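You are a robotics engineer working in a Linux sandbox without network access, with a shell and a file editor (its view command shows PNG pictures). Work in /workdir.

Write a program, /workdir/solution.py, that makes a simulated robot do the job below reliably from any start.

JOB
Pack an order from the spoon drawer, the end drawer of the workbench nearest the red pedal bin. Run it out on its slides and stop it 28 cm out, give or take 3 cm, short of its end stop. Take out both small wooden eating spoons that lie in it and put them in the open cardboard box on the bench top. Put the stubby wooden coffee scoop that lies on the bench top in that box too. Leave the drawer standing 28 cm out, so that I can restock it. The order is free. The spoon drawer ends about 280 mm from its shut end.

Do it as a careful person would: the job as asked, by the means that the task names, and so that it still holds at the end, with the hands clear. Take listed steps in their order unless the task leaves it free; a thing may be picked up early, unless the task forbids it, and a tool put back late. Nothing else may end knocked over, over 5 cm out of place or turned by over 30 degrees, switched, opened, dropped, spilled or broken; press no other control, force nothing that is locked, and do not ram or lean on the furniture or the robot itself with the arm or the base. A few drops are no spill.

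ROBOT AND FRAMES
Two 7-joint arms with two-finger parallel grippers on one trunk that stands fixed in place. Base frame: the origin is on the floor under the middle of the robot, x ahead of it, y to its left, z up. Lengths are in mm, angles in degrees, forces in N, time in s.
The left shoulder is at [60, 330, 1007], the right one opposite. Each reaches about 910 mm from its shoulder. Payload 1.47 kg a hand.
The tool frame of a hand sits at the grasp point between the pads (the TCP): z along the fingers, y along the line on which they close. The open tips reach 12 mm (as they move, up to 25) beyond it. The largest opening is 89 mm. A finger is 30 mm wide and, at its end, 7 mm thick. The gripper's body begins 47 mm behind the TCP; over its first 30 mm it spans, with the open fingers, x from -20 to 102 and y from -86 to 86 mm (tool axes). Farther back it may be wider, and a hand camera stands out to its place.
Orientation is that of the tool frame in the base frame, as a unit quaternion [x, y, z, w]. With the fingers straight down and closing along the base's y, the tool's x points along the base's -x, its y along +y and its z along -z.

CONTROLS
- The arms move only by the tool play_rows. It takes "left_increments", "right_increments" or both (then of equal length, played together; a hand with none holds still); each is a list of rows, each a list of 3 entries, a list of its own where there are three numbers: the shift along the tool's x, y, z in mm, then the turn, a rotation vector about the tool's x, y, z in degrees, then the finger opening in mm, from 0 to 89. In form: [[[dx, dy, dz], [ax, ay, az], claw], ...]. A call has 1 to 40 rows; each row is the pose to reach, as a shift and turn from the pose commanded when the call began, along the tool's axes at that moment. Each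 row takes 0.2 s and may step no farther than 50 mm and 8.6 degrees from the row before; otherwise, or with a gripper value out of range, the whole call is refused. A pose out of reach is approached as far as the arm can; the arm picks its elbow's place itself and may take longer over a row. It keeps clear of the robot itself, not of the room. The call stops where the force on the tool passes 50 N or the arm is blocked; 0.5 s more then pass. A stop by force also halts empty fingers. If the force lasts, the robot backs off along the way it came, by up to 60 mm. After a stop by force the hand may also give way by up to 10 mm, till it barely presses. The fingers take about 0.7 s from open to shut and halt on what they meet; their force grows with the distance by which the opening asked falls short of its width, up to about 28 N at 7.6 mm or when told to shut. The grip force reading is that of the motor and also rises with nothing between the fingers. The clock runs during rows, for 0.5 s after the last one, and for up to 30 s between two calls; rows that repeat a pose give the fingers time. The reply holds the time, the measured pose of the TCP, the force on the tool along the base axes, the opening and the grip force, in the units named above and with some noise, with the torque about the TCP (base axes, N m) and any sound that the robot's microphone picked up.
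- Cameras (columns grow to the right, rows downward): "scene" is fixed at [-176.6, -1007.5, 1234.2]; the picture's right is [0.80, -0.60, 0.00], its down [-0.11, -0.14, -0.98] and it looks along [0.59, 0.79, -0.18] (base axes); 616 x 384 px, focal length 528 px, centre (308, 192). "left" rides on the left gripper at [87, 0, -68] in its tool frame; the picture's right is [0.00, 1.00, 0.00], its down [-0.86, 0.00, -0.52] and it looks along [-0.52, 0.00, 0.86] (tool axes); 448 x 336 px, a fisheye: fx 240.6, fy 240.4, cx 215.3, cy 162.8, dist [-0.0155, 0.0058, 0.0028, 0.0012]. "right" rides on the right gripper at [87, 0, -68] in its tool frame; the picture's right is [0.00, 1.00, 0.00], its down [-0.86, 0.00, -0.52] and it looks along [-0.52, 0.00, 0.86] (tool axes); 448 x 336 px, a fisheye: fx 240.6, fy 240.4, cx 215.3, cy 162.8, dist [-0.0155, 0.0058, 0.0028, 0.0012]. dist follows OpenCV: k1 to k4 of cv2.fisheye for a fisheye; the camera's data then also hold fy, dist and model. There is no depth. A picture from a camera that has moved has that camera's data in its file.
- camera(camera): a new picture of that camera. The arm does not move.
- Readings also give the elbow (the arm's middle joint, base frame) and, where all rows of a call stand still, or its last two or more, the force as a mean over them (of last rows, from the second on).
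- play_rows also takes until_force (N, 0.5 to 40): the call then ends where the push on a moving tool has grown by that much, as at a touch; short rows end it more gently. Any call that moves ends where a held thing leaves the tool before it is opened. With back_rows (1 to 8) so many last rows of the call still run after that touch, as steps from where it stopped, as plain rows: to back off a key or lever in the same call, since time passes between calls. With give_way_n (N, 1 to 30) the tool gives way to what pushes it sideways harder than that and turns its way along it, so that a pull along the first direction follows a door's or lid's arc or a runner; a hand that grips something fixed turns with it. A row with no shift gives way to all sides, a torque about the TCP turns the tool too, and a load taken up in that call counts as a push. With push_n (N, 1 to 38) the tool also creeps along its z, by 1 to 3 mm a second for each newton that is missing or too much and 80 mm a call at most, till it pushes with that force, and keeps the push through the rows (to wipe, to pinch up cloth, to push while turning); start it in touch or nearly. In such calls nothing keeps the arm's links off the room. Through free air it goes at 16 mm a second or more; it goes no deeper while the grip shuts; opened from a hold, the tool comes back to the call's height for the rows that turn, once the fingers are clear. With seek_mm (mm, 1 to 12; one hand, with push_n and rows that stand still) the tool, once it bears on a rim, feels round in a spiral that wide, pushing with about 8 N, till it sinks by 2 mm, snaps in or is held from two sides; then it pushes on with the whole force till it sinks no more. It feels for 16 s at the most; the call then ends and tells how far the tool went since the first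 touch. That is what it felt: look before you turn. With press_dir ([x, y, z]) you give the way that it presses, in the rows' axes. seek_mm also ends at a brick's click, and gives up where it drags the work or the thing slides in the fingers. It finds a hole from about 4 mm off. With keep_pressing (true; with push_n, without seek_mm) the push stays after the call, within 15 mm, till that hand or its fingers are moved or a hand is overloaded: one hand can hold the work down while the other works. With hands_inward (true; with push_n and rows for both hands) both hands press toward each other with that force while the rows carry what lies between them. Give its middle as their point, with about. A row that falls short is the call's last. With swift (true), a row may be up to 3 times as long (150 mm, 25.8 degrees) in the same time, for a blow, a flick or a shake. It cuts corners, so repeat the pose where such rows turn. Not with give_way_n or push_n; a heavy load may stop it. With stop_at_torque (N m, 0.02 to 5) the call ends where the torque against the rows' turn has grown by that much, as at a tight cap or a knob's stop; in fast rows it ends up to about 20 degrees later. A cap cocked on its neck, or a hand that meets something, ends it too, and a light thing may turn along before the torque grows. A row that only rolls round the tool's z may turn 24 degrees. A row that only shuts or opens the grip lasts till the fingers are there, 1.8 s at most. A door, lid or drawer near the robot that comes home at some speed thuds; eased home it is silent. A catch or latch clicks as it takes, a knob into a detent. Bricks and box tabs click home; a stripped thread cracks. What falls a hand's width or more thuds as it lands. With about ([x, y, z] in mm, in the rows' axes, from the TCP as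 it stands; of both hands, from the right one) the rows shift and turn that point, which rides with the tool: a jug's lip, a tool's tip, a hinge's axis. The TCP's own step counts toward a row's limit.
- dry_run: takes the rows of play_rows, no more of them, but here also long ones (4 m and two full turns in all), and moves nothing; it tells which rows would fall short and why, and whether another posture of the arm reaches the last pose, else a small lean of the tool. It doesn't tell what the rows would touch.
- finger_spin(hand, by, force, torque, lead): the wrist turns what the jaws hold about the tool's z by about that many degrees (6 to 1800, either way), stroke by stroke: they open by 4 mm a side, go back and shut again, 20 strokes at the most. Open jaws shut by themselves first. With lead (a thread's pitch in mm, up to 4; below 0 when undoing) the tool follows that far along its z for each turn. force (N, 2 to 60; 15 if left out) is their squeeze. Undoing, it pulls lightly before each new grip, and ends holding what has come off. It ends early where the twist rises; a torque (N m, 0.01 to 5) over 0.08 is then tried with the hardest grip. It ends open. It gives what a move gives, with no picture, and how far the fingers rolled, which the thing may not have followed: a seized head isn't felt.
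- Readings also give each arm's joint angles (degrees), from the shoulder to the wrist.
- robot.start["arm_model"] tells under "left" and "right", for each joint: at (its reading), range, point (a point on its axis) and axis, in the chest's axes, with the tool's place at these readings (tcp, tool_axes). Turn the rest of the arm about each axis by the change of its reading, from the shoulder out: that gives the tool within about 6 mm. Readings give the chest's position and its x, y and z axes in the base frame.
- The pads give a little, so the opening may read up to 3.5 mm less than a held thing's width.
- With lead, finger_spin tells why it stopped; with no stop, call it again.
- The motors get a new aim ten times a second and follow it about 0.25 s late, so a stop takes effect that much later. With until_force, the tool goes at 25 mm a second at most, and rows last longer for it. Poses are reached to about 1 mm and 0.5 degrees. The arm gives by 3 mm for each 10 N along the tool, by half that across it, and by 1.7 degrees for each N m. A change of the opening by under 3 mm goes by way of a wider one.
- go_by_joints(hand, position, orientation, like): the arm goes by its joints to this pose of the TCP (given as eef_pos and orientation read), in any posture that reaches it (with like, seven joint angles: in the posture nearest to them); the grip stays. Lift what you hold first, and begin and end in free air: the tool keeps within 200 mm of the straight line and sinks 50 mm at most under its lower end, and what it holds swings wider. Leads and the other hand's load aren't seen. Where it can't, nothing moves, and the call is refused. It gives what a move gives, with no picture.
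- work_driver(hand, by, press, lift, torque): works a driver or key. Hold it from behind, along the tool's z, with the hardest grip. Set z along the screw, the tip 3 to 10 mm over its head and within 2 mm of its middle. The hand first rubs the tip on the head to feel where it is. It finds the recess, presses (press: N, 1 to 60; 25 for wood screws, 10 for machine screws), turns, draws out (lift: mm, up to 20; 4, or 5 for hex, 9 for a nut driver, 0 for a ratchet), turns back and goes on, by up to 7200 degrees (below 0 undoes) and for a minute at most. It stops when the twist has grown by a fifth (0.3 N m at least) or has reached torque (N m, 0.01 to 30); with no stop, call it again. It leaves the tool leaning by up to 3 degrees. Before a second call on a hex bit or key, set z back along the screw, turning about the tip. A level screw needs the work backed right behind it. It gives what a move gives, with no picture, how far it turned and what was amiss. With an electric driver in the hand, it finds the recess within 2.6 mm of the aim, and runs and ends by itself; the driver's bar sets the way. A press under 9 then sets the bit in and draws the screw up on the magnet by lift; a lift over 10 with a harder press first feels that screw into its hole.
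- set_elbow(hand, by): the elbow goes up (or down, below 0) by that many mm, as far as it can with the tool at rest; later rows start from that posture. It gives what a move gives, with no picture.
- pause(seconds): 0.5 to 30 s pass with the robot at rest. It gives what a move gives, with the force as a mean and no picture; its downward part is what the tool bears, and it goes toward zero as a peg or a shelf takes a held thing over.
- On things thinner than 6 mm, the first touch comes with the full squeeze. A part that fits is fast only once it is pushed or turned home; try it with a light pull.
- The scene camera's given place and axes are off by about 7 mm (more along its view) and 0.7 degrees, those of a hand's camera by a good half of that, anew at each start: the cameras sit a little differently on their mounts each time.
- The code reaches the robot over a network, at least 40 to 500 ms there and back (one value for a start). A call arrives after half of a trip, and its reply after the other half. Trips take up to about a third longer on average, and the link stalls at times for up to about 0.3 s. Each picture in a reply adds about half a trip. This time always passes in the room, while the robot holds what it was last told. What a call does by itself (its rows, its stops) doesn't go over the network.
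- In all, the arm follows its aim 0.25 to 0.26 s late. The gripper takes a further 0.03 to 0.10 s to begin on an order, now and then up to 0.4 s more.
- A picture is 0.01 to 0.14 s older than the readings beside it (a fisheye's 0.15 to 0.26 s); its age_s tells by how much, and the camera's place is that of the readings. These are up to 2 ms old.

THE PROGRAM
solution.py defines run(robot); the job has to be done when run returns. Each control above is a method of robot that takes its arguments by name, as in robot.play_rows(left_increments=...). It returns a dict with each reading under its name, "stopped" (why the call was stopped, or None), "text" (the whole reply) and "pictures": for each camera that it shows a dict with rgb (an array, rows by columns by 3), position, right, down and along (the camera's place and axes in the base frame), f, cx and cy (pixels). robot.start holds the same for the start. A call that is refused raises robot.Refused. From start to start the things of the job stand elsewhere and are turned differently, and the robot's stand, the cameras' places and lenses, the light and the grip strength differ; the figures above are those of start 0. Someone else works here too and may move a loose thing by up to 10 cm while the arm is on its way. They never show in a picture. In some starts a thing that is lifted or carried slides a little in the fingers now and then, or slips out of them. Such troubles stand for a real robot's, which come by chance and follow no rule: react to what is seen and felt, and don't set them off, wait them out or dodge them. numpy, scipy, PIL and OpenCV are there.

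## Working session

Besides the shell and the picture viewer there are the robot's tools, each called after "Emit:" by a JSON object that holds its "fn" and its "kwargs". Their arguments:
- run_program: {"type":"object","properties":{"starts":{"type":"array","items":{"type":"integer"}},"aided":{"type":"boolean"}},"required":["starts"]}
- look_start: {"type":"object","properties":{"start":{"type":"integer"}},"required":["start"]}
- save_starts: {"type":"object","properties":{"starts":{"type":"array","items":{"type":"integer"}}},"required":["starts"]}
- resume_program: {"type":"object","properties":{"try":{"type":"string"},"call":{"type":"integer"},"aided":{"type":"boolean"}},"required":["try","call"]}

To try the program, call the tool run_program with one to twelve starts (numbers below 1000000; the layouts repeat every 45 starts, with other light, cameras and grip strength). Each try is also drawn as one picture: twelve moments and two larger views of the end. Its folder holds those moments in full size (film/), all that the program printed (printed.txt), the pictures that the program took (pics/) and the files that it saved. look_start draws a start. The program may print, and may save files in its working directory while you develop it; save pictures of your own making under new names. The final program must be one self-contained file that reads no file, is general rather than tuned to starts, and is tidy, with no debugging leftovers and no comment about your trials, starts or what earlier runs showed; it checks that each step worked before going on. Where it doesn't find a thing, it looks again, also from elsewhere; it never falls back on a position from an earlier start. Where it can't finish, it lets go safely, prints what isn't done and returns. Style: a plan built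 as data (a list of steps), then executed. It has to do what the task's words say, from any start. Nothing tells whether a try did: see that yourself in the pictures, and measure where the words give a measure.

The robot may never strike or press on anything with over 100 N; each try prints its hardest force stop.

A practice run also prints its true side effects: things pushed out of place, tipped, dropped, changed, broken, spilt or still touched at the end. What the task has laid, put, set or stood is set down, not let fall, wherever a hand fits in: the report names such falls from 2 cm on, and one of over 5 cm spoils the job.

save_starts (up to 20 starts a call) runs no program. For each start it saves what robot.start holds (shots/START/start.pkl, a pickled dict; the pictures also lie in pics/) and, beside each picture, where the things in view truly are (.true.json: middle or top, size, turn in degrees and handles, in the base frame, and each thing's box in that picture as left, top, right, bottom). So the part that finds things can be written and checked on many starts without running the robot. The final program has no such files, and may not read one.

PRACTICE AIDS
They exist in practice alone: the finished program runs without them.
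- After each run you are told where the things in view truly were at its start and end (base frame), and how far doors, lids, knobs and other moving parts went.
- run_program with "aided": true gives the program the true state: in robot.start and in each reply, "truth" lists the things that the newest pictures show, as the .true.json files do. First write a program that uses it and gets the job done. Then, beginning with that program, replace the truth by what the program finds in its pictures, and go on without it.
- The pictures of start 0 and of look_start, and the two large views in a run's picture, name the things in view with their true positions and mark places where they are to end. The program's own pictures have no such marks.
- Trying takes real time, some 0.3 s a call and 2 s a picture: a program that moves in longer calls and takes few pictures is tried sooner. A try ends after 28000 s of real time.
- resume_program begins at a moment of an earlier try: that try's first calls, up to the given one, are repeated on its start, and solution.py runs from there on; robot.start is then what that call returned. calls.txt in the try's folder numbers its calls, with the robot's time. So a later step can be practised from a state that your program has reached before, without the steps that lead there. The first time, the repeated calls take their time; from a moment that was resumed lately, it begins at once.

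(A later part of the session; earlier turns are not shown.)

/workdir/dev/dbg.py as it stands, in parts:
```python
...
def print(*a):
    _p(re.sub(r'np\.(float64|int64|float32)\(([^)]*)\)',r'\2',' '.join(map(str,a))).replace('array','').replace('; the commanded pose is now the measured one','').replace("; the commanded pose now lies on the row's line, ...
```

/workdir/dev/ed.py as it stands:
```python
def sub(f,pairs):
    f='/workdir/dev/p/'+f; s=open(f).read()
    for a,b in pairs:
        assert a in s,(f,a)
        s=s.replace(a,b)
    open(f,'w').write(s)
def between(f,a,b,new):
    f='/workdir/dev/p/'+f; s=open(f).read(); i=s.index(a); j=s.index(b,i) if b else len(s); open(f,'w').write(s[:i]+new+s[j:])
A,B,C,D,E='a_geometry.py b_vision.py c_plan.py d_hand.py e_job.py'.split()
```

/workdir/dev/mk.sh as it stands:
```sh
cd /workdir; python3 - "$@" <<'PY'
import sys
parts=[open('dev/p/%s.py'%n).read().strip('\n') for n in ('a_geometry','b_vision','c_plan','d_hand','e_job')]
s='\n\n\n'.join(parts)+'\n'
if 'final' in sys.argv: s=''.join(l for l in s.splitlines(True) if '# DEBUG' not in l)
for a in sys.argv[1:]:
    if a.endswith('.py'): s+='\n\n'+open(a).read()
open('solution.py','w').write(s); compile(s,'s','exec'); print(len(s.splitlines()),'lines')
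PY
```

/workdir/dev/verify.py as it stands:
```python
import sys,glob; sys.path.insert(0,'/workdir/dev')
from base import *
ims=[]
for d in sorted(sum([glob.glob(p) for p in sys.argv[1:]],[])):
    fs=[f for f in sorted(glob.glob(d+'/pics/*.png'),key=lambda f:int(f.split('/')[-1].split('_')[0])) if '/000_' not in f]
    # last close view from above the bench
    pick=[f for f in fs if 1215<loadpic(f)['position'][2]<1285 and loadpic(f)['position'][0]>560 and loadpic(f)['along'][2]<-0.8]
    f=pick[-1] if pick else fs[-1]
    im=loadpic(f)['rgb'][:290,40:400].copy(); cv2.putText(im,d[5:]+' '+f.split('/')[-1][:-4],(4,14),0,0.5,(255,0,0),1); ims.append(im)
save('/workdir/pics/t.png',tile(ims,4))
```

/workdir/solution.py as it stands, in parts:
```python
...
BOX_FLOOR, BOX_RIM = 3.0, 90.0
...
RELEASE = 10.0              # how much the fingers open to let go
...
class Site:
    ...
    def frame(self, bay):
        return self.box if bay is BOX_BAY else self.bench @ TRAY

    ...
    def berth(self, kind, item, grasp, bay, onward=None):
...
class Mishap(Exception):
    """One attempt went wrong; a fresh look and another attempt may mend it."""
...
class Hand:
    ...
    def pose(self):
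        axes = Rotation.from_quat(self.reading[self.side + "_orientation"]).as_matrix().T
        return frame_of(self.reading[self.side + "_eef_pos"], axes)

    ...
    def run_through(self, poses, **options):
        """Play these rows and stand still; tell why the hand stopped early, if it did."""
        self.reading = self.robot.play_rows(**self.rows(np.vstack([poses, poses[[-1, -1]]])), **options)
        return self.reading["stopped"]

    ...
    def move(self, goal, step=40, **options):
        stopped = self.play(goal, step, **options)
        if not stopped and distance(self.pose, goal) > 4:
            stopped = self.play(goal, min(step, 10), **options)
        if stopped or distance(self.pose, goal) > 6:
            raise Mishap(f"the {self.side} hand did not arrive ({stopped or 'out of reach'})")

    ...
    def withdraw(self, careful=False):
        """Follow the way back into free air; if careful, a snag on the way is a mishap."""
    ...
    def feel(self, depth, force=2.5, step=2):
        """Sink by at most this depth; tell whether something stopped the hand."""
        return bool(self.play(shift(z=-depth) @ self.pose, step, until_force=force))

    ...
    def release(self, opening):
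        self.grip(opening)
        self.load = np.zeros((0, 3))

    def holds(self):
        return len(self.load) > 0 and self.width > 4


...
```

View /workdir/pics/v048.png

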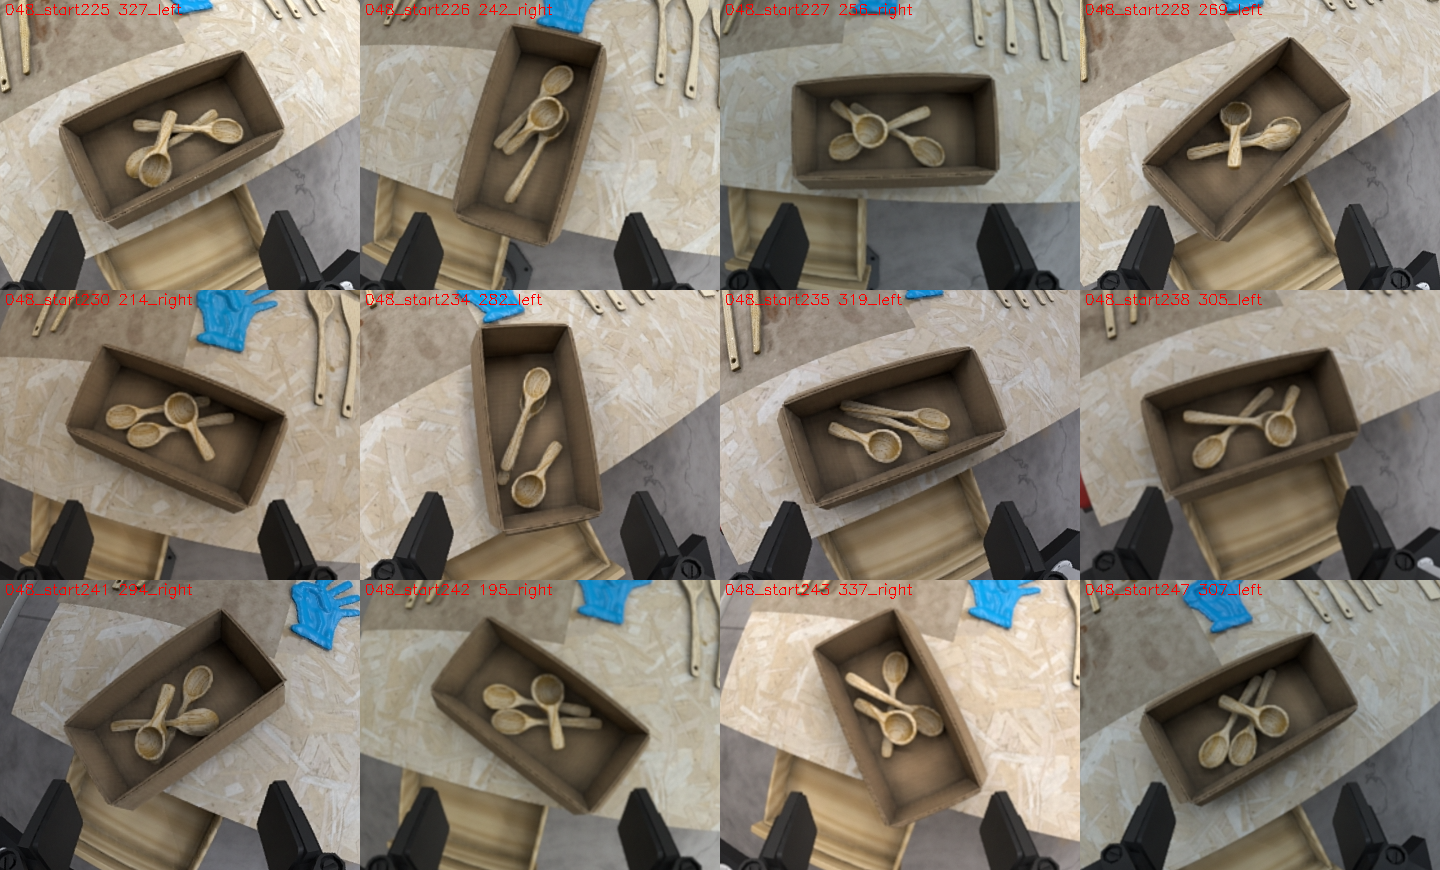

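```bash
cd /workdir; python3 - <<'E'
exec(open('/workdir/dev/ed.py').read())
between(E,"        if hand.run_through(np.vstack(legs)):","    def check_packed",'''        blocked = hand.run_through(np.vstack(legs))
        if not blocked:
            hand.feel(hand.pose[2, 3] - berth.pose[2, 3] + 1, force=move.kind.press, step=5)
        short = hand.pose[2, 3] - berth.pose[2, 3]
        print("   laid", bool(hand.reading["stopped"]), round(short, 1), round(berth.fall), hand.width)  # DEBUG
        if not hand.holds() and hand.pose[2, 3] < self.site.frame(move.bay)[2, 3] + BOX_RIM:
            print(f"The {move.kind.name} slipped from the fingers as it was being laid down.")
        elif blocked or short > 14 + 9 * piled or berth.fall + short > 44:
            raise Mishap(f"the {move.kind.name} did not come down ({hand.reading['stopped']})")
        hand.release(move.grasp.width + RELEASE)
        hand.withdraw()

''')
E
sh dev/mk.sh final; python3 dev/lint.py; sed -n '/def lay_down/,/def get_ready/p' solution.py; cp solution.py dev/final_049.py
```

```text
1687 lines
once: []
attrs never read: set()
namespace fields never read: {None}
outline {'eye'}
    def lay_down(self, hand, move, berth):
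        """Go in and down without lingering, as far as the hand is well clear; feel the rest of the way."""
        piled = len(self.site.packed if move.bay is BOX_BAY else self.site.in_drawer)
        drop = shift(z=-np.arange(0, distance(berth.entry, berth.pose) - 22 - 5 * piled, 3)) @ berth.entry
        clear = np.minimum.accumulate(clearance(drop, hand_cloud(hand.width), self.site.furniture())) > 10
        low = drop[max(clear.sum() - 1, 0)]
        hand.way_back = [berth.entry]
        legs = hand.leg(hand.pose, berth.entry, 45), hand.leg(berth.entry, low, 35)
        blocked = hand.run_through(np.vstack(legs))
        if not blocked:
            hand.feel(hand.pose[2, 3] - berth.pose[2, 3] + 1, force=move.kind.press, step=5)
        short = hand.pose[2, 3] - berth.pose[2, 3]
        if not hand.holds() and hand.pose[2, 3] < self.site.frame(move.bay)[2, 3] + BOX_RIM:
            print(f"The {move.kind.name} slipped from the fingers as it was being laid down.")
        elif blocked or short > 14 + 9 * piled or berth.fall + short > 44:
            raise Mishap(f"the {move.kind.name} did not come down ({hand.reading['stopped']})")
        hand.release(move.grasp.width + RELEASE)
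        hand.withdraw()

    def check_packed(self, kind, lying):
        self.site.packed.append((kind, np.linalg.inv(self.site.box) @ lying))
        found = self.search_box(kind, self.site.count(kind))
        if len(found) == self.site.count(kind):
            self.site.recount(kind, found)
        elif self.search_bench(kind, 1):
            self.site.packed.pop()
            raise Mishap(f"the {kind.name} lies beside the box")
        self.site.regrasps, self.site.failed = 0, []

    def get_ready(self, hand, stops):
```

Emit:
{"fn": "run_program", "kwargs": {"starts": [249,250,251,253,254,255,256,257,258,261,262,264]}}

```text
start 249: the program ran to its end; ended at 441 s after 195 calls; force stops 0; side effects: none; picture: runs/049_start249/film.png
truly, at the start (base frame, mm): spoon drawer middle [866.0, -52.0, 723.0], slid to 0.0 (shut 0.0, open 330.0); order box middle [837.0, -244.0, 925.0], turned 2.0 degrees; finished coffee scoop middle [822.0, 134.0, 890.0], turned 92.0 degrees
truly, at the end (base frame, mm): spoon drawer middle [588.0, -52.0, 723.0], slid to 278.1 (shut 0.0, open 330.0); order box middle [835.0, -245.0, 925.0], turned 2.0 degrees
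truly, parts that move: spoon drawer slides from 0 (shut) to 330 (open) mm: 0 at the start, 0 to 278.6 on the way, 278.1 at the end; scoop drawer slides from 0 (shut) to 330 (open) mm: 0 at the start, 0 to 0 on the way, 0 at the end
The drawer stands 279 mm out.
The drawer stands 279 mm out.
The order is packed.

start 250: the program ran to its end; ended at 746 s after 312 calls; force stops 0; side effects: none; picture: runs/049_start250/film.png
truly, at the start (base frame, mm): spoon drawer middle [816.0, -2.0, 723.0], slid to 0.0 (shut 0.0, open 330.0); order box middle [782.0, -53.0, 925.0], turned 0.0 degrees; finished coffee scoop middle [851.0, 142.0, 890.0], turned 124.0 degrees
truly, at the end (base frame, mm): spoon drawer middle [539.0, -2.0, 723.0], slid to 276.9 (shut 0.0, open 330.0); order box middle [781.0, -55.0, 925.0], turned 0.0 degrees
truly, parts that move: spoon drawer slides from 0 (shut) to 330 (open) mm: 0 at the start, 0 to 277.8 on the way, 276.9 at the end; scoop drawer slides from 0 (shut) to 330 (open) mm: 0 at the start, 0 to 0 on the way, 0 at the end
The drawer stands 277 mm out.
pack both spoons, attempt 1: the right hand did not arrive (stopped in row 5 (right hand): the held thing left the tool; the commanded pose is now the measured one)
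pack both spoons, attempt 2: the left hand did not arrive (stopped in row 4 (left hand): the held thing left the tool; the commanded pose is now the measured one)
pack both spoons, attempt 3: stopped in row 4 (right hand): the held thing left the tool; the commanded pose is now the measured one
pack both spoons, attempt 4: the right hand did not arrive (stopped in row 2 (right hand): the force on the tool changed by as much as was asked; the commanded pose now lies on the row's line, as far along as the tool got)
The drawer stands 277 mm out.
The order is packed.

start 251: the program ran to its end; ended at 514 s after 211 calls; force stops 0; side effects: none; picture: runs/049_start251/film.png
truly, at the start (base frame, mm): spoon drawer middle [816.0, 48.0, 723.0], slid to 0.0 (shut 0.0, open 330.0); order box middle [749.0, -144.0, 925.0], turned -154.0 degrees; finished coffee scoop middle [685.0, 242.0, 890.0], turned -19.0 degrees
truly, at the end (base frame, mm): spoon drawer middle [537.0, 48.0, 723.0], slid to 278.9 (shut 0.0, open 330.0); order box middle [748.0, -143.0, 925.0], turned -154.0 degrees
truly, parts that move: spoon drawer slides from 0 (shut) to 330 (open) mm: 0 at the start, 0 to 279.3 on the way, 278.9 at the end; scoop drawer slides from 0 (shut) to 330 (open) mm: 0 at the start, 0 to 0 on the way, 0 at the end
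The drawer stands 277 mm out.
The drawer stands 277 mm out.
The order is packed.

start 253: the program ran to its end; ended at 637 s after 264 calls; force stops 0; side effects: none; picture: runs/049_start253/film.png
truly, at the start (base frame, mm): spoon drawer middle [866.0, 48.0, 723.0], slid to 0.0 (shut 0.0, open 330.0); order box middle [769.0, -118.0, 925.0], turned -95.0 degrees; finished coffee scoop middle [749.0, 160.0, 890.0], turned -103.0 degrees
truly, at the end (base frame, mm): spoon drawer middle [586.0, 48.0, 723.0], slid to 279.8 (shut 0.0, open 330.0); order box middle [768.0, -119.0, 925.0], turned -95.0 degrees
truly, parts that move: spoon drawer slides from 0 (shut) to 330 (open) mm: 0 at the start, 0 to 279.8 on the way, 279.8 at the end; scoop drawer slides from 0 (shut) to 330 (open) mm: 0 at the start, 0 to 0 on the way, 0 at the end
The drawer stands 279 mm out.
pack both spoons, attempt 1: the fingers missed the spoon
pack both spoons, attempt 2: the fingers missed the spoon
The drawer stands 279 mm out.
The order is packed.

start 254: the program ran to its end; ended at 565 s after 234 calls; force stops 0; side effects: none; picture: runs/049_start254/film.png
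truly, at the start (base frame, mm): spoon drawer middle [866.0, -2.0, 723.0], slid to 0.0 (shut 0.0, open 330.0); order box middle [785.0, -105.0, 925.0], turned 7.0 degrees; finished coffee scoop middle [764.0, 186.0, 890.0], turned -87.0 degrees
truly, at the end (base frame, mm): spoon drawer middle [586.0, -2.0, 723.0], slid to 280.2 (shut 0.0, open 330.0); order box middle [800.0, -107.0, 925.0], turned 5.0 degrees
truly, parts that move: spoon drawer slides from 0 (shut) to 330 (open) mm: 0 at the start, 0 to 280.4 on the way, 280.2 at the end; scoop drawer slides from 0 (shut) to 330 (open) mm: 0 at the start, 0 to 0 on the way, 0 at the end
The drawer stands 280 mm out.
The drawer stands 280 mm out.
The order is packed.

start 255: the program ran to its end; ended at 404 s after 168 calls; force stops 0; side effects: none; picture: runs/049_start255/film.png
truly, at the start (base frame, mm): spoon drawer middle [816.0, -2.0, 723.0], slid to 0.0 (shut 0.0, open 330.0); order box middle [763.0, -118.0, 925.0], turned 26.0 degrees; finished coffee scoop middle [706.0, 102.0, 890.0], turned 20.0 degrees
truly, at the end (base frame, mm): spoon drawer middle [537.0, -2.0, 723.0], slid to 278.4 (shut 0.0, open 330.0); order box middle [761.0, -117.0, 925.0], turned 26.0 degrees
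truly, parts that move: spoon drawer slides from 0 (shut) to 330 (open) mm: 0 at the start, 0 to 278.4 on the way, 278.4 at the end; scoop drawer slides from 0 (shut) to 330 (open) mm: 0 at the start, 0 to 0 on the way, 0 at the end
The drawer stands 278 mm out.
The drawer stands 279 mm out.
The order is packed.

start 256: the program ran to its end; ended at 635 s after 259 calls; force stops 0; side effects: none; picture: runs/049_start256/film.png
truly, at the start (base frame, mm): spoon drawer middle [766.0, -52.0, 723.0], slid to 0.0 (shut 0.0, open 330.0); order box middle [728.0, -209.0, 925.0], turned -113.0 degrees; finished coffee scoop middle [795.0, 202.0, 890.0], turned 92.0 degrees
truly, at the end (base frame, mm): spoon drawer middle [485.0, -52.0, 723.0], slid to 280.7 (shut 0.0, open 330.0); order box middle [728.0, -209.0, 925.0], turned -113.0 degrees; finished eating spoon middle [745.0, -187.0, 892.0], turned 95.0 degrees; finished coffee scoop middle [742.0, -188.0, 907.0], turned -159.0 degrees
truly, parts that move: spoon drawer slides from 0 (shut) to 330 (open) mm: 0 at the start, 0 to 280.8 on the way, 280.7 at the end; scoop drawer slides from 0 (shut) to 330 (open) mm: 0 at the start, 0 to 0 on the way, 0 at the end
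The drawer stands 279 mm out.
pack the coffee scoop, attempt 1: the right hand did not arrive (stopped in row 6 (right hand): the held thing left the tool; the commanded pose is now the measured one)
The drawer stands 281 mm out.
The order is packed.

start 257: the program ran to its end; ended at 734 s after 277 calls; force stops 0; side effects: none; picture: runs/049_start257/film.png
truly, at the start (base frame, mm): spoon drawer middle [766.0, -2.0, 723.0], slid to 0.0 (shut 0.0, open 330.0); order box middle [648.0, -182.0, 925.0], turned -96.0 degrees; finished coffee scoop middle [831.0, 167.0, 890.0], turned 88.0 degrees
truly, at the end (base frame, mm): spoon drawer middle [486.0, -2.0, 723.0], slid to 279.4 (shut 0.0, open 330.0); finished eating spoon middle [639.0, -179.0, 903.0], turned 105.0 degrees; order box middle [646.0, -182.0, 925.0], turned -96.0 degrees; finished eating spoon middle [643.0, -180.0, 891.0], turned -125.0 degrees; finished coffee scoop middle [666.0, -134.0, 905.0], turned 93.0 degrees
truly, parts that move: spoon drawer slides from 0 (shut) to 330 (open) mm: 0 at the start, 0 to 279.4 on the way, 279.4 at the end; scoop drawer slides from 0 (shut) to 330 (open) mm: 0 at the start, 0 to 0 on the way, 0 at the end
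The drawer stands 279 mm out.
pack both spoons, attempt 1: the spoon did not come down (stopped in row 8 (left hand): the held thing left the tool; the commanded pose is now the measured one)
pack both spoons, attempt 2: the left hand did not arrive (stopped in row 4 (left hand): the held thing left the tool; the commanded pose is now the measured one)
pack both spoons, attempt 3: the left hand did not arrive (stopped in row 9 (left hand): the held thing left the tool; the commanded pose is now the measured one)
pack the coffee scoop, attempt 1: the scoop is not where it was seen
pack the coffee scoop, attempt 2: the scoop is not where it was seen
The scoop slipped from the fingers as it was being laid down.
The drawer stands 279 mm out.
The order is packed.

start 258: the program ran to its end; ended at 413 s after 173 calls; force stops 0; side effects: none; picture: runs/049_start258/film.png
truly, at the start (base frame, mm): spoon drawer middle [816.0, -2.0, 723.0], slid to 0.0 (shut 0.0, open 330.0); order box middle [756.0, -164.0, 925.0], turned 41.0 degrees; finished coffee scoop middle [717.0, 157.0, 890.0], turned -105.0 degrees
truly, at the end (base frame, mm): spoon drawer middle [536.0, -2.0, 723.0], slid to 279.8 (shut 0.0, open 330.0); order box middle [755.0, -163.0, 925.0], turned 40.0 degrees
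truly, parts that move: spoon drawer slides from 0 (shut) to 330 (open) mm: 0 at the start, 0 to 279.8 on the way, 279.8 at the end; scoop drawer slides from 0 (shut) to 330 (open) mm: 0 at the start, 0 to 0 on the way, 0 at the end
The drawer stands 280 mm out.
The drawer stands 280 mm out.
The order is packed.

start 261: the program ran to its end; ended at 952 s after 384 calls; force stops 0; side effects: none; picture: runs/049_start261/film.png
truly, at the start (base frame, mm): spoon drawer middle [816.0, -2.0, 723.0], slid to 0.0 (shut 0.0, open 330.0); order box middle [753.0, -54.0, 925.0], turned -1.0 degrees; finished coffee scoop middle [672.0, 149.0, 890.0], turned -117.0 degrees
truly, at the end (base frame, mm): spoon drawer middle [532.0, -2.0, 723.0], slid to 283.3 (shut 0.0, open 330.0); order box middle [755.0, -54.0, 925.0], turned -1.0 degrees
truly, parts that move: spoon drawer slides from 0 (shut) to 330 (open) mm: 0 at the start, 0 to 301.2 on the way, 283.3 at the end; scoop drawer slides from 0 (shut) to 330 (open) mm: 0 at the start, 0 to 0 on the way, 0 at the end
The drawer stands 278 mm out.
pack both spoons, attempt 1: a finger landed on the spoon
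pack both spoons, attempt 2: the right hand did not arrive (stopped in row 5 (right hand): the held thing left the tool; the commanded pose is now the measured one)
pack both spoons, attempt 3: stopped in row 10 (right hand): the held thing left the tool; the commanded pose is now the measured one
pack both spoons, attempt 4: the left hand did not arrive (stopped in row 11 (left hand): the held thing left the tool; the commanded pose is now the measured one)
pack both spoons, attempt 5: stopped in row 17 (left hand): the held thing left the tool; the commanded pose is now the measured one
The drawer stands 282 mm out.
The order is packed.

start 262: the program ran to its end; ended at 524 s after 223 calls; force stops 0; side effects: none; picture: runs/049_start262/film.png
truly, at the start (base frame, mm): spoon drawer middle [816.0, 48.0, 723.0], slid to 0.0 (shut 0.0, open 330.0); order box middle [702.0, -58.0, 925.0], turned -98.0 degrees; finished coffee scoop middle [849.0, 252.0, 890.0], turned -90.0 degrees
truly, at the end (base frame, mm): spoon drawer middle [535.0, 48.0, 723.0], slid to 280.7 (shut 0.0, open 330.0); order box middle [699.0, -59.0, 925.0], turned -99.0 degrees
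truly, parts that move: spoon drawer slides from 0 (shut) to 330 (open) mm: 0 at the start, 0 to 280.7 on the way, 280.7 at the end; scoop drawer slides from 0 (shut) to 330 (open) mm: 0 at the start, 0 to 0 on the way, 0 at the end
The drawer stands 280 mm out.
pack both spoons, attempt 1: stopped in row 19 (left hand): the held thing left the tool; the commanded pose is now the measured one
pack the coffee scoop, attempt 1: the left hand did not arrive (stopped in row 7 (left hand): the held thing left the tool; the commanded pose is now the measured one)
pack the coffee scoop, attempt 2: the left hand did not arrive (stopped in row 4 (left hand): the held thing left the tool; the commanded pose is now the measured one)
The drawer stands 280 mm out.
The order is packed.

start 264: the program ran to its end; ended at 526 s after 206 calls; force stops 0; side effects: none; picture: runs/049_start264/film.png
truly, at the start (base frame, mm): spoon drawer middle [766.0, -2.0, 723.0], slid to 0.0 (shut 0.0, open 330.0); order box middle [674.0, -165.0, 925.0], turned 95.0 degrees; finished coffee scoop middle [764.0, 97.0, 890.0], turned -162.0 degrees
truly, at the end (base frame, mm): spoon drawer middle [487.0, -2.0, 723.0], slid to 278.7 (shut 0.0, open 330.0); order box middle [673.0, -165.0, 925.0], turned 95.0 degrees; finished coffee scoop middle [660.0, -87.0, 900.0], turned 137.0 degrees
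truly, parts that move: spoon drawer slides from 0 (shut) to 330 (open) mm: 0 at the start, 0 to 279 on the way, 278.7 at the end; scoop drawer slides from 0 (shut) to 330 (open) mm: 0 at the start, 0 to 0 on the way, 0 at the end
The drawer stands 278 mm out.
The spoon slipped from the fingers as it was being laid down.
The drawer stands 278 mm out.
The order is packed.
```

```bash
cd /workdir; cmp solution.py dev/final_049.py && echo same; python3 dev/verify.py "runs/049_*"; cp pics/t.png pics/v049.png
```

```text
same
```

View /workdir/pics/v049.png

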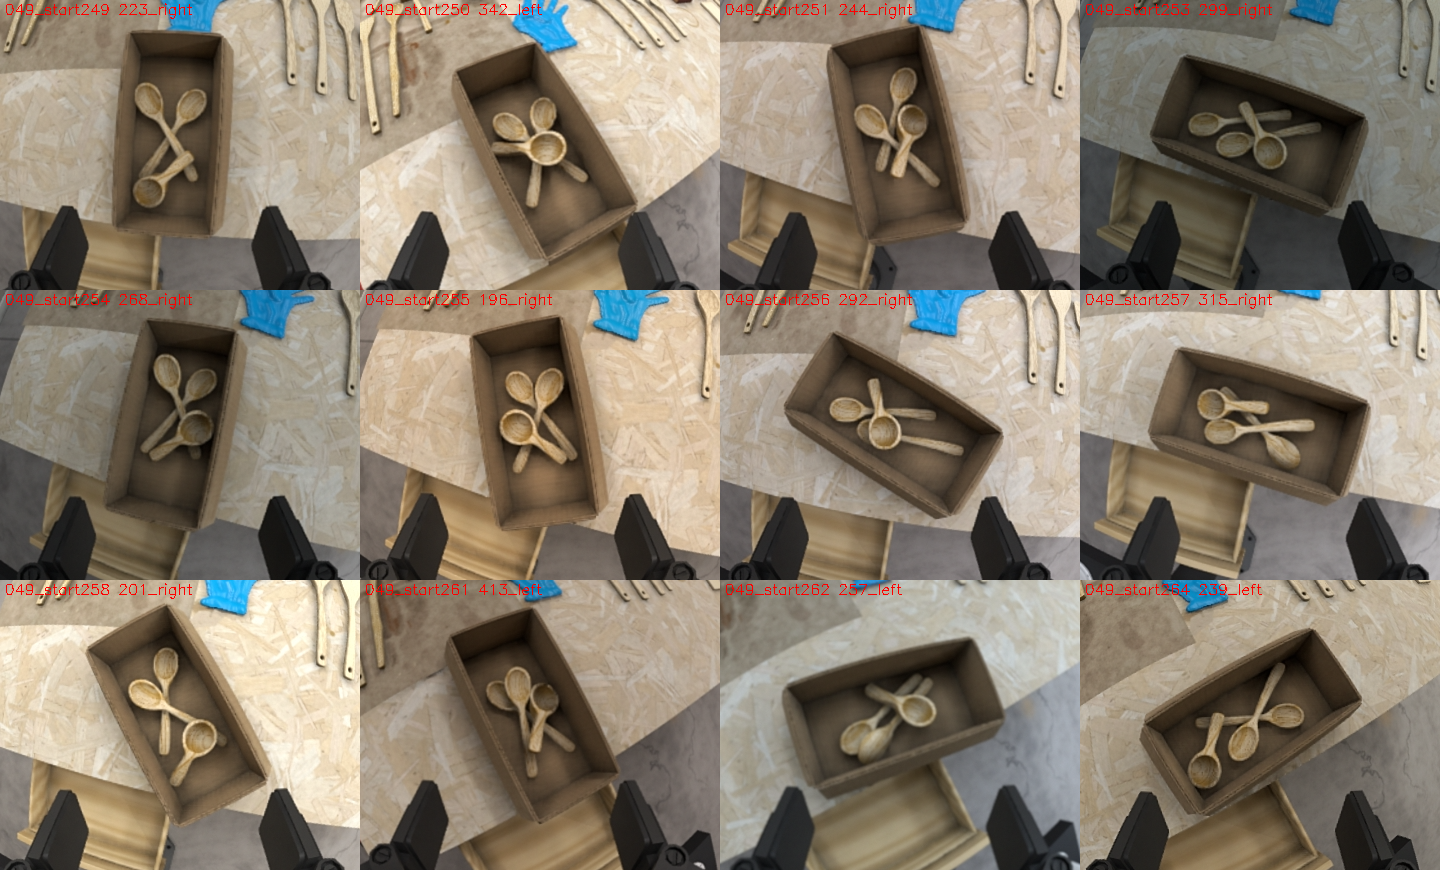

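```bash
cd /workdir && cmp solution.py dev/final_049.py && echo same && wc -l solution.py && python3 dev/lint.py; grep -n -i -E "truth|debug|open\(|imwrite|\.save\(|pickle" solution.py | head; ls runs | tail -5
```

```text
same
1687 solution.py
once: []
attrs never read: set()
namespace fields never read: {None}
outline {'eye'}
049_start257
049_start258
049_start261
049_start262
049_start264
```

Emit:
{"fn": "run_program", "kwargs": {"starts": [265,266,267,274,277,281,282,284,285,313,314,349]}}

```text
start 265: the program ran to its end; ended at 650 s after 270 calls; force stops 0; side effects: none; picture: runs/050_start265/film.png
truly, at the start (base frame, mm): spoon drawer middle [866.0, -2.0, 723.0], slid to 0.0 (shut 0.0, open 330.0); order box middle [806.0, -94.0, 925.0], turned -165.0 degrees; finished coffee scoop middle [823.0, 115.0, 890.0], turned 161.0 degrees
truly, at the end (base frame, mm): spoon drawer middle [586.0, -2.0, 723.0], slid to 279.5 (shut 0.0, open 330.0); order box middle [806.0, -94.0, 925.0], turned -165.0 degrees
truly, parts that move: spoon drawer slides from 0 (shut) to 330 (open) mm: 0 at the start, 0 to 280.2 on the way, 279.5 at the end; scoop drawer slides from 0 (shut) to 330 (open) mm: 0 at the start, 0 to 0 on the way, 0 at the end
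The drawer stands 279 mm out.
pack both spoons, attempt 1: the fingers missed the spoon
The drawer stands 278 mm out.
The order is packed.

start 266: the program ran to its end; ended at 797 s after 348 calls; force stops 0; side effects: none; picture: runs/050_start266/film.png
truly, at the start (base frame, mm): spoon drawer middle [766.0, -2.0, 723.0], slid to 0.0 (shut 0.0, open 330.0); order box middle [696.0, -234.0, 925.0], turned -179.0 degrees; finished coffee scoop middle [647.0, 123.0, 890.0], turned 78.0 degrees
truly, at the end (base frame, mm): spoon drawer middle [486.0, -2.0, 723.0], slid to 279.2 (shut 0.0, open 330.0); finished eating spoon middle [705.0, -221.0, 892.0], turned -25.0 degrees; order box middle [695.0, -235.0, 925.0], turned -179.0 degrees; finished eating spoon middle [687.0, -237.0, 900.0], turned 42.0 degrees
truly, parts that move: spoon drawer slides from 0 (shut) to 330 (open) mm: 0 at the start, 0 to 279.2 on the way, 279.2 at the end; scoop drawer slides from 0 (shut) to 330 (open) mm: 0 at the start, 0 to 0 on the way, 0 at the end
The drawer stands 280 mm out.
pack both spoons, attempt 1: stopped in row 1 (right hand): the held thing left the tool; the commanded pose is now the measured one
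pack both spoons, attempt 2: the spoon did not come down (stopped in row 9 (right hand): the held thing left the tool; the commanded pose is now the measured one)
pack both spoons, attempt 3: the right hand did not arrive (stopped in row 6 (right hand): the held thing left the tool; the commanded pose is now the measured one)
pack both spoons, attempt 4: the left hand did not arrive (stopped in row 3 (left hand): the held thing left the tool; the commanded pose is now the measured one)
pack both spoons, attempt 5: stopped in row 22 (left hand): the held thing left the tool; the commanded pose is now the measured one
The drawer stands 280 mm out.
The order is packed.

start 267: the program ran to its end; ended at 484 s after 225 calls; force stops 0; side effects: none; picture: runs/050_start267/film.png
truly, at the start (base frame, mm): spoon drawer middle [816.0, -2.0, 723.0], slid to 0.0 (shut 0.0, open 330.0); order box middle [792.0, -92.0, 925.0], turned -73.0 degrees; finished coffee scoop middle [820.0, 162.0, 890.0], turned -118.0 degrees
truly, at the end (base frame, mm): spoon drawer middle [535.0, -2.0, 723.0], slid to 281.0 (shut 0.0, open 330.0); order box middle [794.0, -89.0, 925.0], turned -74.0 degrees; finished coffee scoop middle [781.0, -101.0, 916.0], turned 143.0 degrees
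truly, parts that move: spoon drawer slides from 0 (shut) to 330 (open) mm: 0 at the start, 0 to 281.4 on the way, 281 at the end; scoop drawer slides from 0 (shut) to 330 (open) mm: 0 at the start, 0 to 0 on the way, 0 at the end
The drawer stands 280 mm out.
The drawer stands 280 mm out.
The order is packed.

start 274: the program ran to its end; ended at 854 s after 365 calls; force stops 0; side effects: none; picture: runs/050_start274/film.png
truly, at the start (base frame, mm): spoon drawer middle [866.0, 48.0, 723.0], slid to 0.0 (shut 0.0, open 330.0); order box middle [797.0, -11.0, 925.0], turned 40.0 degrees; finished coffee scoop middle [876.0, 264.0, 890.0], turned 159.0 degrees
truly, at the end (base frame, mm): spoon drawer middle [585.0, 48.0, 723.0], slid to 280.3 (shut 0.0, open 330.0); order box middle [790.0, -2.0, 925.0], turned 44.0 degrees
truly, parts that move: spoon drawer slides from 0 (shut) to 330 (open) mm: 0 at the start, 0 to 301 on the way, 280.3 at the end; scoop drawer slides from 0 (shut) to 330 (open) mm: 0 at the start, 0 to 0 on the way, 0 at the end
The drawer stands 279 mm out.
pack both spoons, attempt 1: the right hand did not arrive (stopped in row 3 (right hand): the held thing left the tool; the commanded pose is now the measured one)
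pack both spoons, attempt 2: stopped in row 28 (right hand): the held thing left the tool; the commanded pose is now the measured one
pack both spoons, attempt 3: the right hand did not arrive (stopped in row 4 (right hand): the held thing left the tool; the commanded pose is now the measured one)
The spoon slipped from the fingers as it was being laid down.
The drawer stands 281 mm out.
The order is packed.

start 277: the program ran to its end; ended at 1132 s after 490 calls; force stops 0; side effects: none; picture: runs/050_start277/film.png
truly, at the start (base frame, mm): spoon drawer middle [866.0, -2.0, 723.0], slid to 0.0 (shut 0.0, open 330.0); order box middle [828.0, -108.0, 925.0], turned -121.0 degrees; finished coffee scoop middle [757.0, 222.0, 890.0], turned -127.0 degrees
truly, at the end (base frame, mm): spoon drawer middle [588.0, -2.0, 723.0], slid to 277.7 (shut 0.0, open 330.0); order box middle [825.0, -108.0, 925.0], turned -121.0 degrees
truly, parts that move: spoon drawer slides from 0 (shut) to 330 (open) mm: 0 at the start, 0 to 281.6 on the way, 277.7 at the end; scoop drawer slides from 0 (shut) to 330 (open) mm: 0 at the start, 0 to 0 on the way, 0 at the end
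The drawer stands 282 mm out.
pack both spoons, attempt 1: the right hand did not arrive (stopped in row 8 (right hand): the held thing left the tool; the commanded pose is now the measured one)
pack both spoons, attempt 2: the spoon did not come down (stopped in row 10 (left hand): the held thing left the tool; the commanded pose is now the measured one)
pack both spoons, attempt 3: the right hand did not arrive (stopped in row 3 (right hand): the held thing left the tool; the commanded pose is now the measured one)
pack both spoons, attempt 4: the fingers missed the spoon
pack both spoons, attempt 5: the right hand did not arrive (stopped in row 6 (right hand): the held thing left the tool; the commanded pose is now the measured one)
The drawer stands 277 mm out.
The order is packed.

start 281: the program ran to its end; ended at 452 s after 193 calls; force stops 0; side effects: none; picture: runs/050_start281/film.png
truly, at the start (base frame, mm): spoon drawer middle [816.0, -2.0, 723.0], slid to 0.0 (shut 0.0, open 330.0); order box middle [749.0, -184.0, 925.0], turned 82.0 degrees; finished coffee scoop middle [846.0, 247.0, 890.0], turned -38.0 degrees
truly, at the end (base frame, mm): spoon drawer middle [538.0, -2.0, 723.0], slid to 277.8 (shut 0.0, open 330.0); finished eating spoon middle [744.0, -185.0, 892.0], turned 119.0 degrees; order box middle [747.0, -184.0, 925.0], turned 81.0 degrees
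truly, parts that move: spoon drawer slides from 0 (shut) to 330 (open) mm: 0 at the start, 0 to 277.8 on the way, 277.8 at the end; scoop drawer slides from 0 (shut) to 330 (open) mm: 0 at the start, 0 to 0 on the way, 0 at the end
The drawer stands 277 mm out.
The drawer stands 278 mm out.
The order is packed.

start 282: the program ran to its end; ended at 938 s after 400 calls; force stops 0; side effects: none; picture: runs/050_start282/film.png
truly, at the start (base frame, mm): spoon drawer middle [816.0, -52.0, 723.0], slid to 0.0 (shut 0.0, open 330.0); order box middle [781.0, -176.0, 925.0], turned 168.0 degrees; finished coffee scoop middle [721.0, 103.0, 890.0], turned -82.0 degrees
truly, at the end (base frame, mm): spoon drawer middle [537.0, -52.0, 723.0], slid to 278.3 (shut 0.0, open 330.0); order box middle [779.0, -177.0, 925.0], turned 168.0 degrees
truly, parts that move: spoon drawer slides from 0 (shut) to 330 (open) mm: 0 at the start, 0 to 279.3 on the way, 278.3 at the end; scoop drawer slides from 0 (shut) to 330 (open) mm: 0 at the start, 0 to 0 on the way, 0 at the end
The drawer stands 280 mm out.
pack both spoons, attempt 1: the right hand did not arrive (stopped in row 8 (right hand): the held thing left the tool; the commanded pose is now the measured one)
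pack both spoons, attempt 2: the right hand did not arrive (stopped in row 3 (right hand): the held thing left the tool; the commanded pose is now the measured one)
pack both spoons, attempt 3: stopped in row 23 (right hand): the held thing left the tool; the commanded pose is now the measured one
The spoon slipped from the fingers as it was being laid down.
pack both spoons, attempt 4: the right hand did not arrive (stopped in row 4 (right hand): the held thing left the tool; the commanded pose is now the measured one)
pack the coffee scoop, attempt 1: the scoop did not come down (stopped in row 1 (left hand): the held thing left the tool; the commanded pose is now the measured one)
pack the coffee scoop, attempt 2: the right hand did not arrive (stopped in row 18 (right hand): the held thing left the tool; the commanded pose is now the measured one)
pack the coffee scoop, attempt 3: the right hand did not arrive (stopped in row 3 (right hand): the held thing left the tool; the commanded pose is now the measured one)
The drawer stands 279 mm out.
The order is packed.

start 284: the program ran to its end; ended at 664 s after 255 calls; force stops 0; side effects: none; picture: runs/050_start284/film.png
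truly, at the start (base frame, mm): spoon drawer middle [816.0, -2.0, 723.0], slid to 0.0 (shut 0.0, open 330.0); order box middle [752.0, -24.0, 925.0], turned 28.0 degrees; finished coffee scoop middle [846.0, 225.0, 890.0], turned 94.0 degrees
truly, at the end (base frame, mm): spoon drawer middle [535.0, -2.0, 723.0], slid to 280.6 (shut 0.0, open 330.0); order box middle [752.0, -23.0, 925.0], turned 28.0 degrees
truly, parts that move: spoon drawer slides from 0 (shut) to 330 (open) mm: 0 at the start, 0 to 280.6 on the way, 280.6 at the end; scoop drawer slides from 0 (shut) to 330 (open) mm: 0 at the start, 0 to 0 on the way, 0 at the end
The drawer stands 279 mm out.
pack both spoons, attempt 1: the right hand did not arrive (stopped in row 8 (right hand): the held thing left the tool; the commanded pose is now the measured one)
pack the coffee scoop, attempt 1: the scoop is not where it was seen
The drawer stands 279 mm out.
The order is packed.

start 285: the program ran to its end; ended at 1090 s after 441 calls; force stops 0; side effects: none; picture: runs/050_start285/film.png
truly, at the start (base frame, mm): spoon drawer middle [866.0, -52.0, 723.0], slid to 0.0 (shut 0.0, open 330.0); order box middle [775.0, -291.0, 925.0], turned -91.0 degrees; finished coffee scoop middle [894.0, 46.0, 890.0], turned 148.0 degrees
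truly, at the end (base frame, mm): spoon drawer middle [585.0, -52.0, 723.0], slid to 280.2 (shut 0.0, open 330.0); order box middle [775.0, -291.0, 925.0], turned -91.0 degrees
truly, parts that move: spoon drawer slides from 0 (shut) to 330 (open) mm: 0 at the start, 0 to 280.6 on the way, 280.2 at the end; scoop drawer slides from 0 (shut) to 330 (open) mm: 0 at the start, 0 to 0 on the way, 0 at the end
The drawer stands 279 mm out.
pack both spoons, attempt 1: the left hand did not arrive (stopped in row 6 (left hand): the held thing left the tool; the commanded pose is now the measured one)
The spoon slipped from the fingers as it was being laid down.
pack both spoons, attempt 2: the right hand did not arrive (stopped in row 1 (right hand): the held thing left the tool; the commanded pose is now the measured one)
pack both spoons, attempt 3: stopped in row 13 (right hand): the held thing left the tool; the commanded pose is now the measured one
pack both spoons, attempt 4: the right hand did not arrive (stopped in row 15 (right hand): the held thing left the tool; the commanded pose is now the measured one)
pack both spoons, attempt 5: the right hand did not arrive (stopped in row 4 (right hand): the held thing left the tool; the commanded pose is now the measured one)
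pack the coffee scoop, attempt 1: stopped in row 19 (right hand): the held thing left the tool; the commanded pose is now the measured one
pack the coffee scoop, attempt 2: stopped in row 17 (right hand): the held thing left the tool; the commanded pose is now the measured one
The drawer stands 279 mm out.
The order is packed.

start 313: the program ran to its end; ended at 936 s after 410 calls; force stops 0; side effects: none; picture: runs/050_start313/film.png
truly, at the start (base frame, mm): spoon drawer middle [766.0, -52.0, 723.0], slid to 0.0 (shut 0.0, open 330.0); order box middle [723.0, -170.0, 925.0], turned -170.0 degrees; finished coffee scoop middle [775.0, 224.0, 890.0], turned 28.0 degrees
truly, at the end (base frame, mm): spoon drawer middle [484.0, -52.0, 723.0], slid to 281.6 (shut 0.0, open 330.0); finished eating spoon middle [711.0, -163.0, 892.0], turned -15.0 degrees; order box middle [723.0, -176.0, 925.0], turned -171.0 degrees; finished eating spoon middle [685.0, -188.0, 892.0], turned 163.0 degrees
truly, parts that move: spoon drawer slides from 0 (shut) to 330 (open) mm: 0 at the start, 0 to 302.7 on the way, 281.6 at the end; scoop drawer slides from 0 (shut) to 330 (open) mm: 0 at the start, 0 to 0 on the way, 0 at the end
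The drawer stands 278 mm out.
pack both spoons, attempt 1: stopped in row 4 (right hand): the held thing left the tool; the commanded pose is now the measured one
pack both spoons, attempt 2: the right hand did not arrive (stopped in row 6 (right hand): the held thing left the tool; the commanded pose is now the measured one)
pack both spoons, attempt 3: the spoon did not come down (stopped in row 10 (left hand): the held thing left the tool; the commanded pose is now the measured one)
pack both spoons, attempt 4: stopped in row 1 (right hand): the held thing left the tool; the commanded pose is now the measured one
The scoop slipped from the fingers as it was being laid down.
leave the drawer 28 cm out, attempt 1: the left hand did not arrive (out of reach)
The drawer stands 281 mm out.
The order is packed.

start 314: the program ran to its end; ended at 643 s after 268 calls; force stops 0; side effects: none; picture: runs/050_start314/film.png
truly, at the start (base frame, mm): spoon drawer middle [816.0, -52.0, 723.0], slid to 0.0 (shut 0.0, open 330.0); order box middle [826.0, -207.0, 925.0], turned 102.0 degrees; finished coffee scoop middle [758.0, 123.0, 890.0], turned 46.0 degrees
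truly, at the end (base frame, mm): spoon drawer middle [532.0, -52.0, 723.0], slid to 283.4 (shut 0.0, open 330.0); order box middle [825.0, -208.0, 925.0], turned 104.0 degrees
truly, parts that move: spoon drawer slides from 0 (shut) to 330 (open) mm: 0 at the start, 0 to 303.1 on the way, 283.4 at the end; scoop drawer slides from 0 (shut) to 330 (open) mm: 0 at the start, 0 to 0 on the way, 0 at the end
The drawer stands 279 mm out.
pack both spoons, attempt 1: the box did not follow the hand
The drawer stands 282 mm out.
The order is packed.

start 349: the program ran to its end; ended at 1005 s after 409 calls; force stops 0; side effects: none; picture: runs/050_start349/film.png
truly, at the start (base frame, mm): spoon drawer middle [866.0, 48.0, 723.0], slid to 0.0 (shut 0.0, open 330.0); order box middle [842.0, -113.0, 925.0], turned -83.0 degrees; finished coffee scoop middle [846.0, 276.0, 890.0], turned -72.0 degrees
truly, at the end (base frame, mm): spoon drawer middle [583.0, 48.0, 723.0], slid to 282.4 (shut 0.0, open 330.0); order box middle [844.0, -110.0, 925.0], turned -84.0 degrees
truly, parts that move: spoon drawer slides from 0 (shut) to 330 (open) mm: 0 at the start, 0 to 304.6 on the way, 282.4 at the end; scoop drawer slides from 0 (shut) to 330 (open) mm: 0 at the start, 0 to 0 on the way, 0 at the end
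The drawer stands 279 mm out.
pack both spoons, attempt 1: the fingers missed the spoon
The scoop slipped from the fingers as it was being laid down.
The drawer stands 282 mm out.
The order is packed.
```

```bash
cd /workdir && cmp solution.py dev/final_049.py && echo same && python3 dev/verify.py "runs/050_*"
```

```text
same
```

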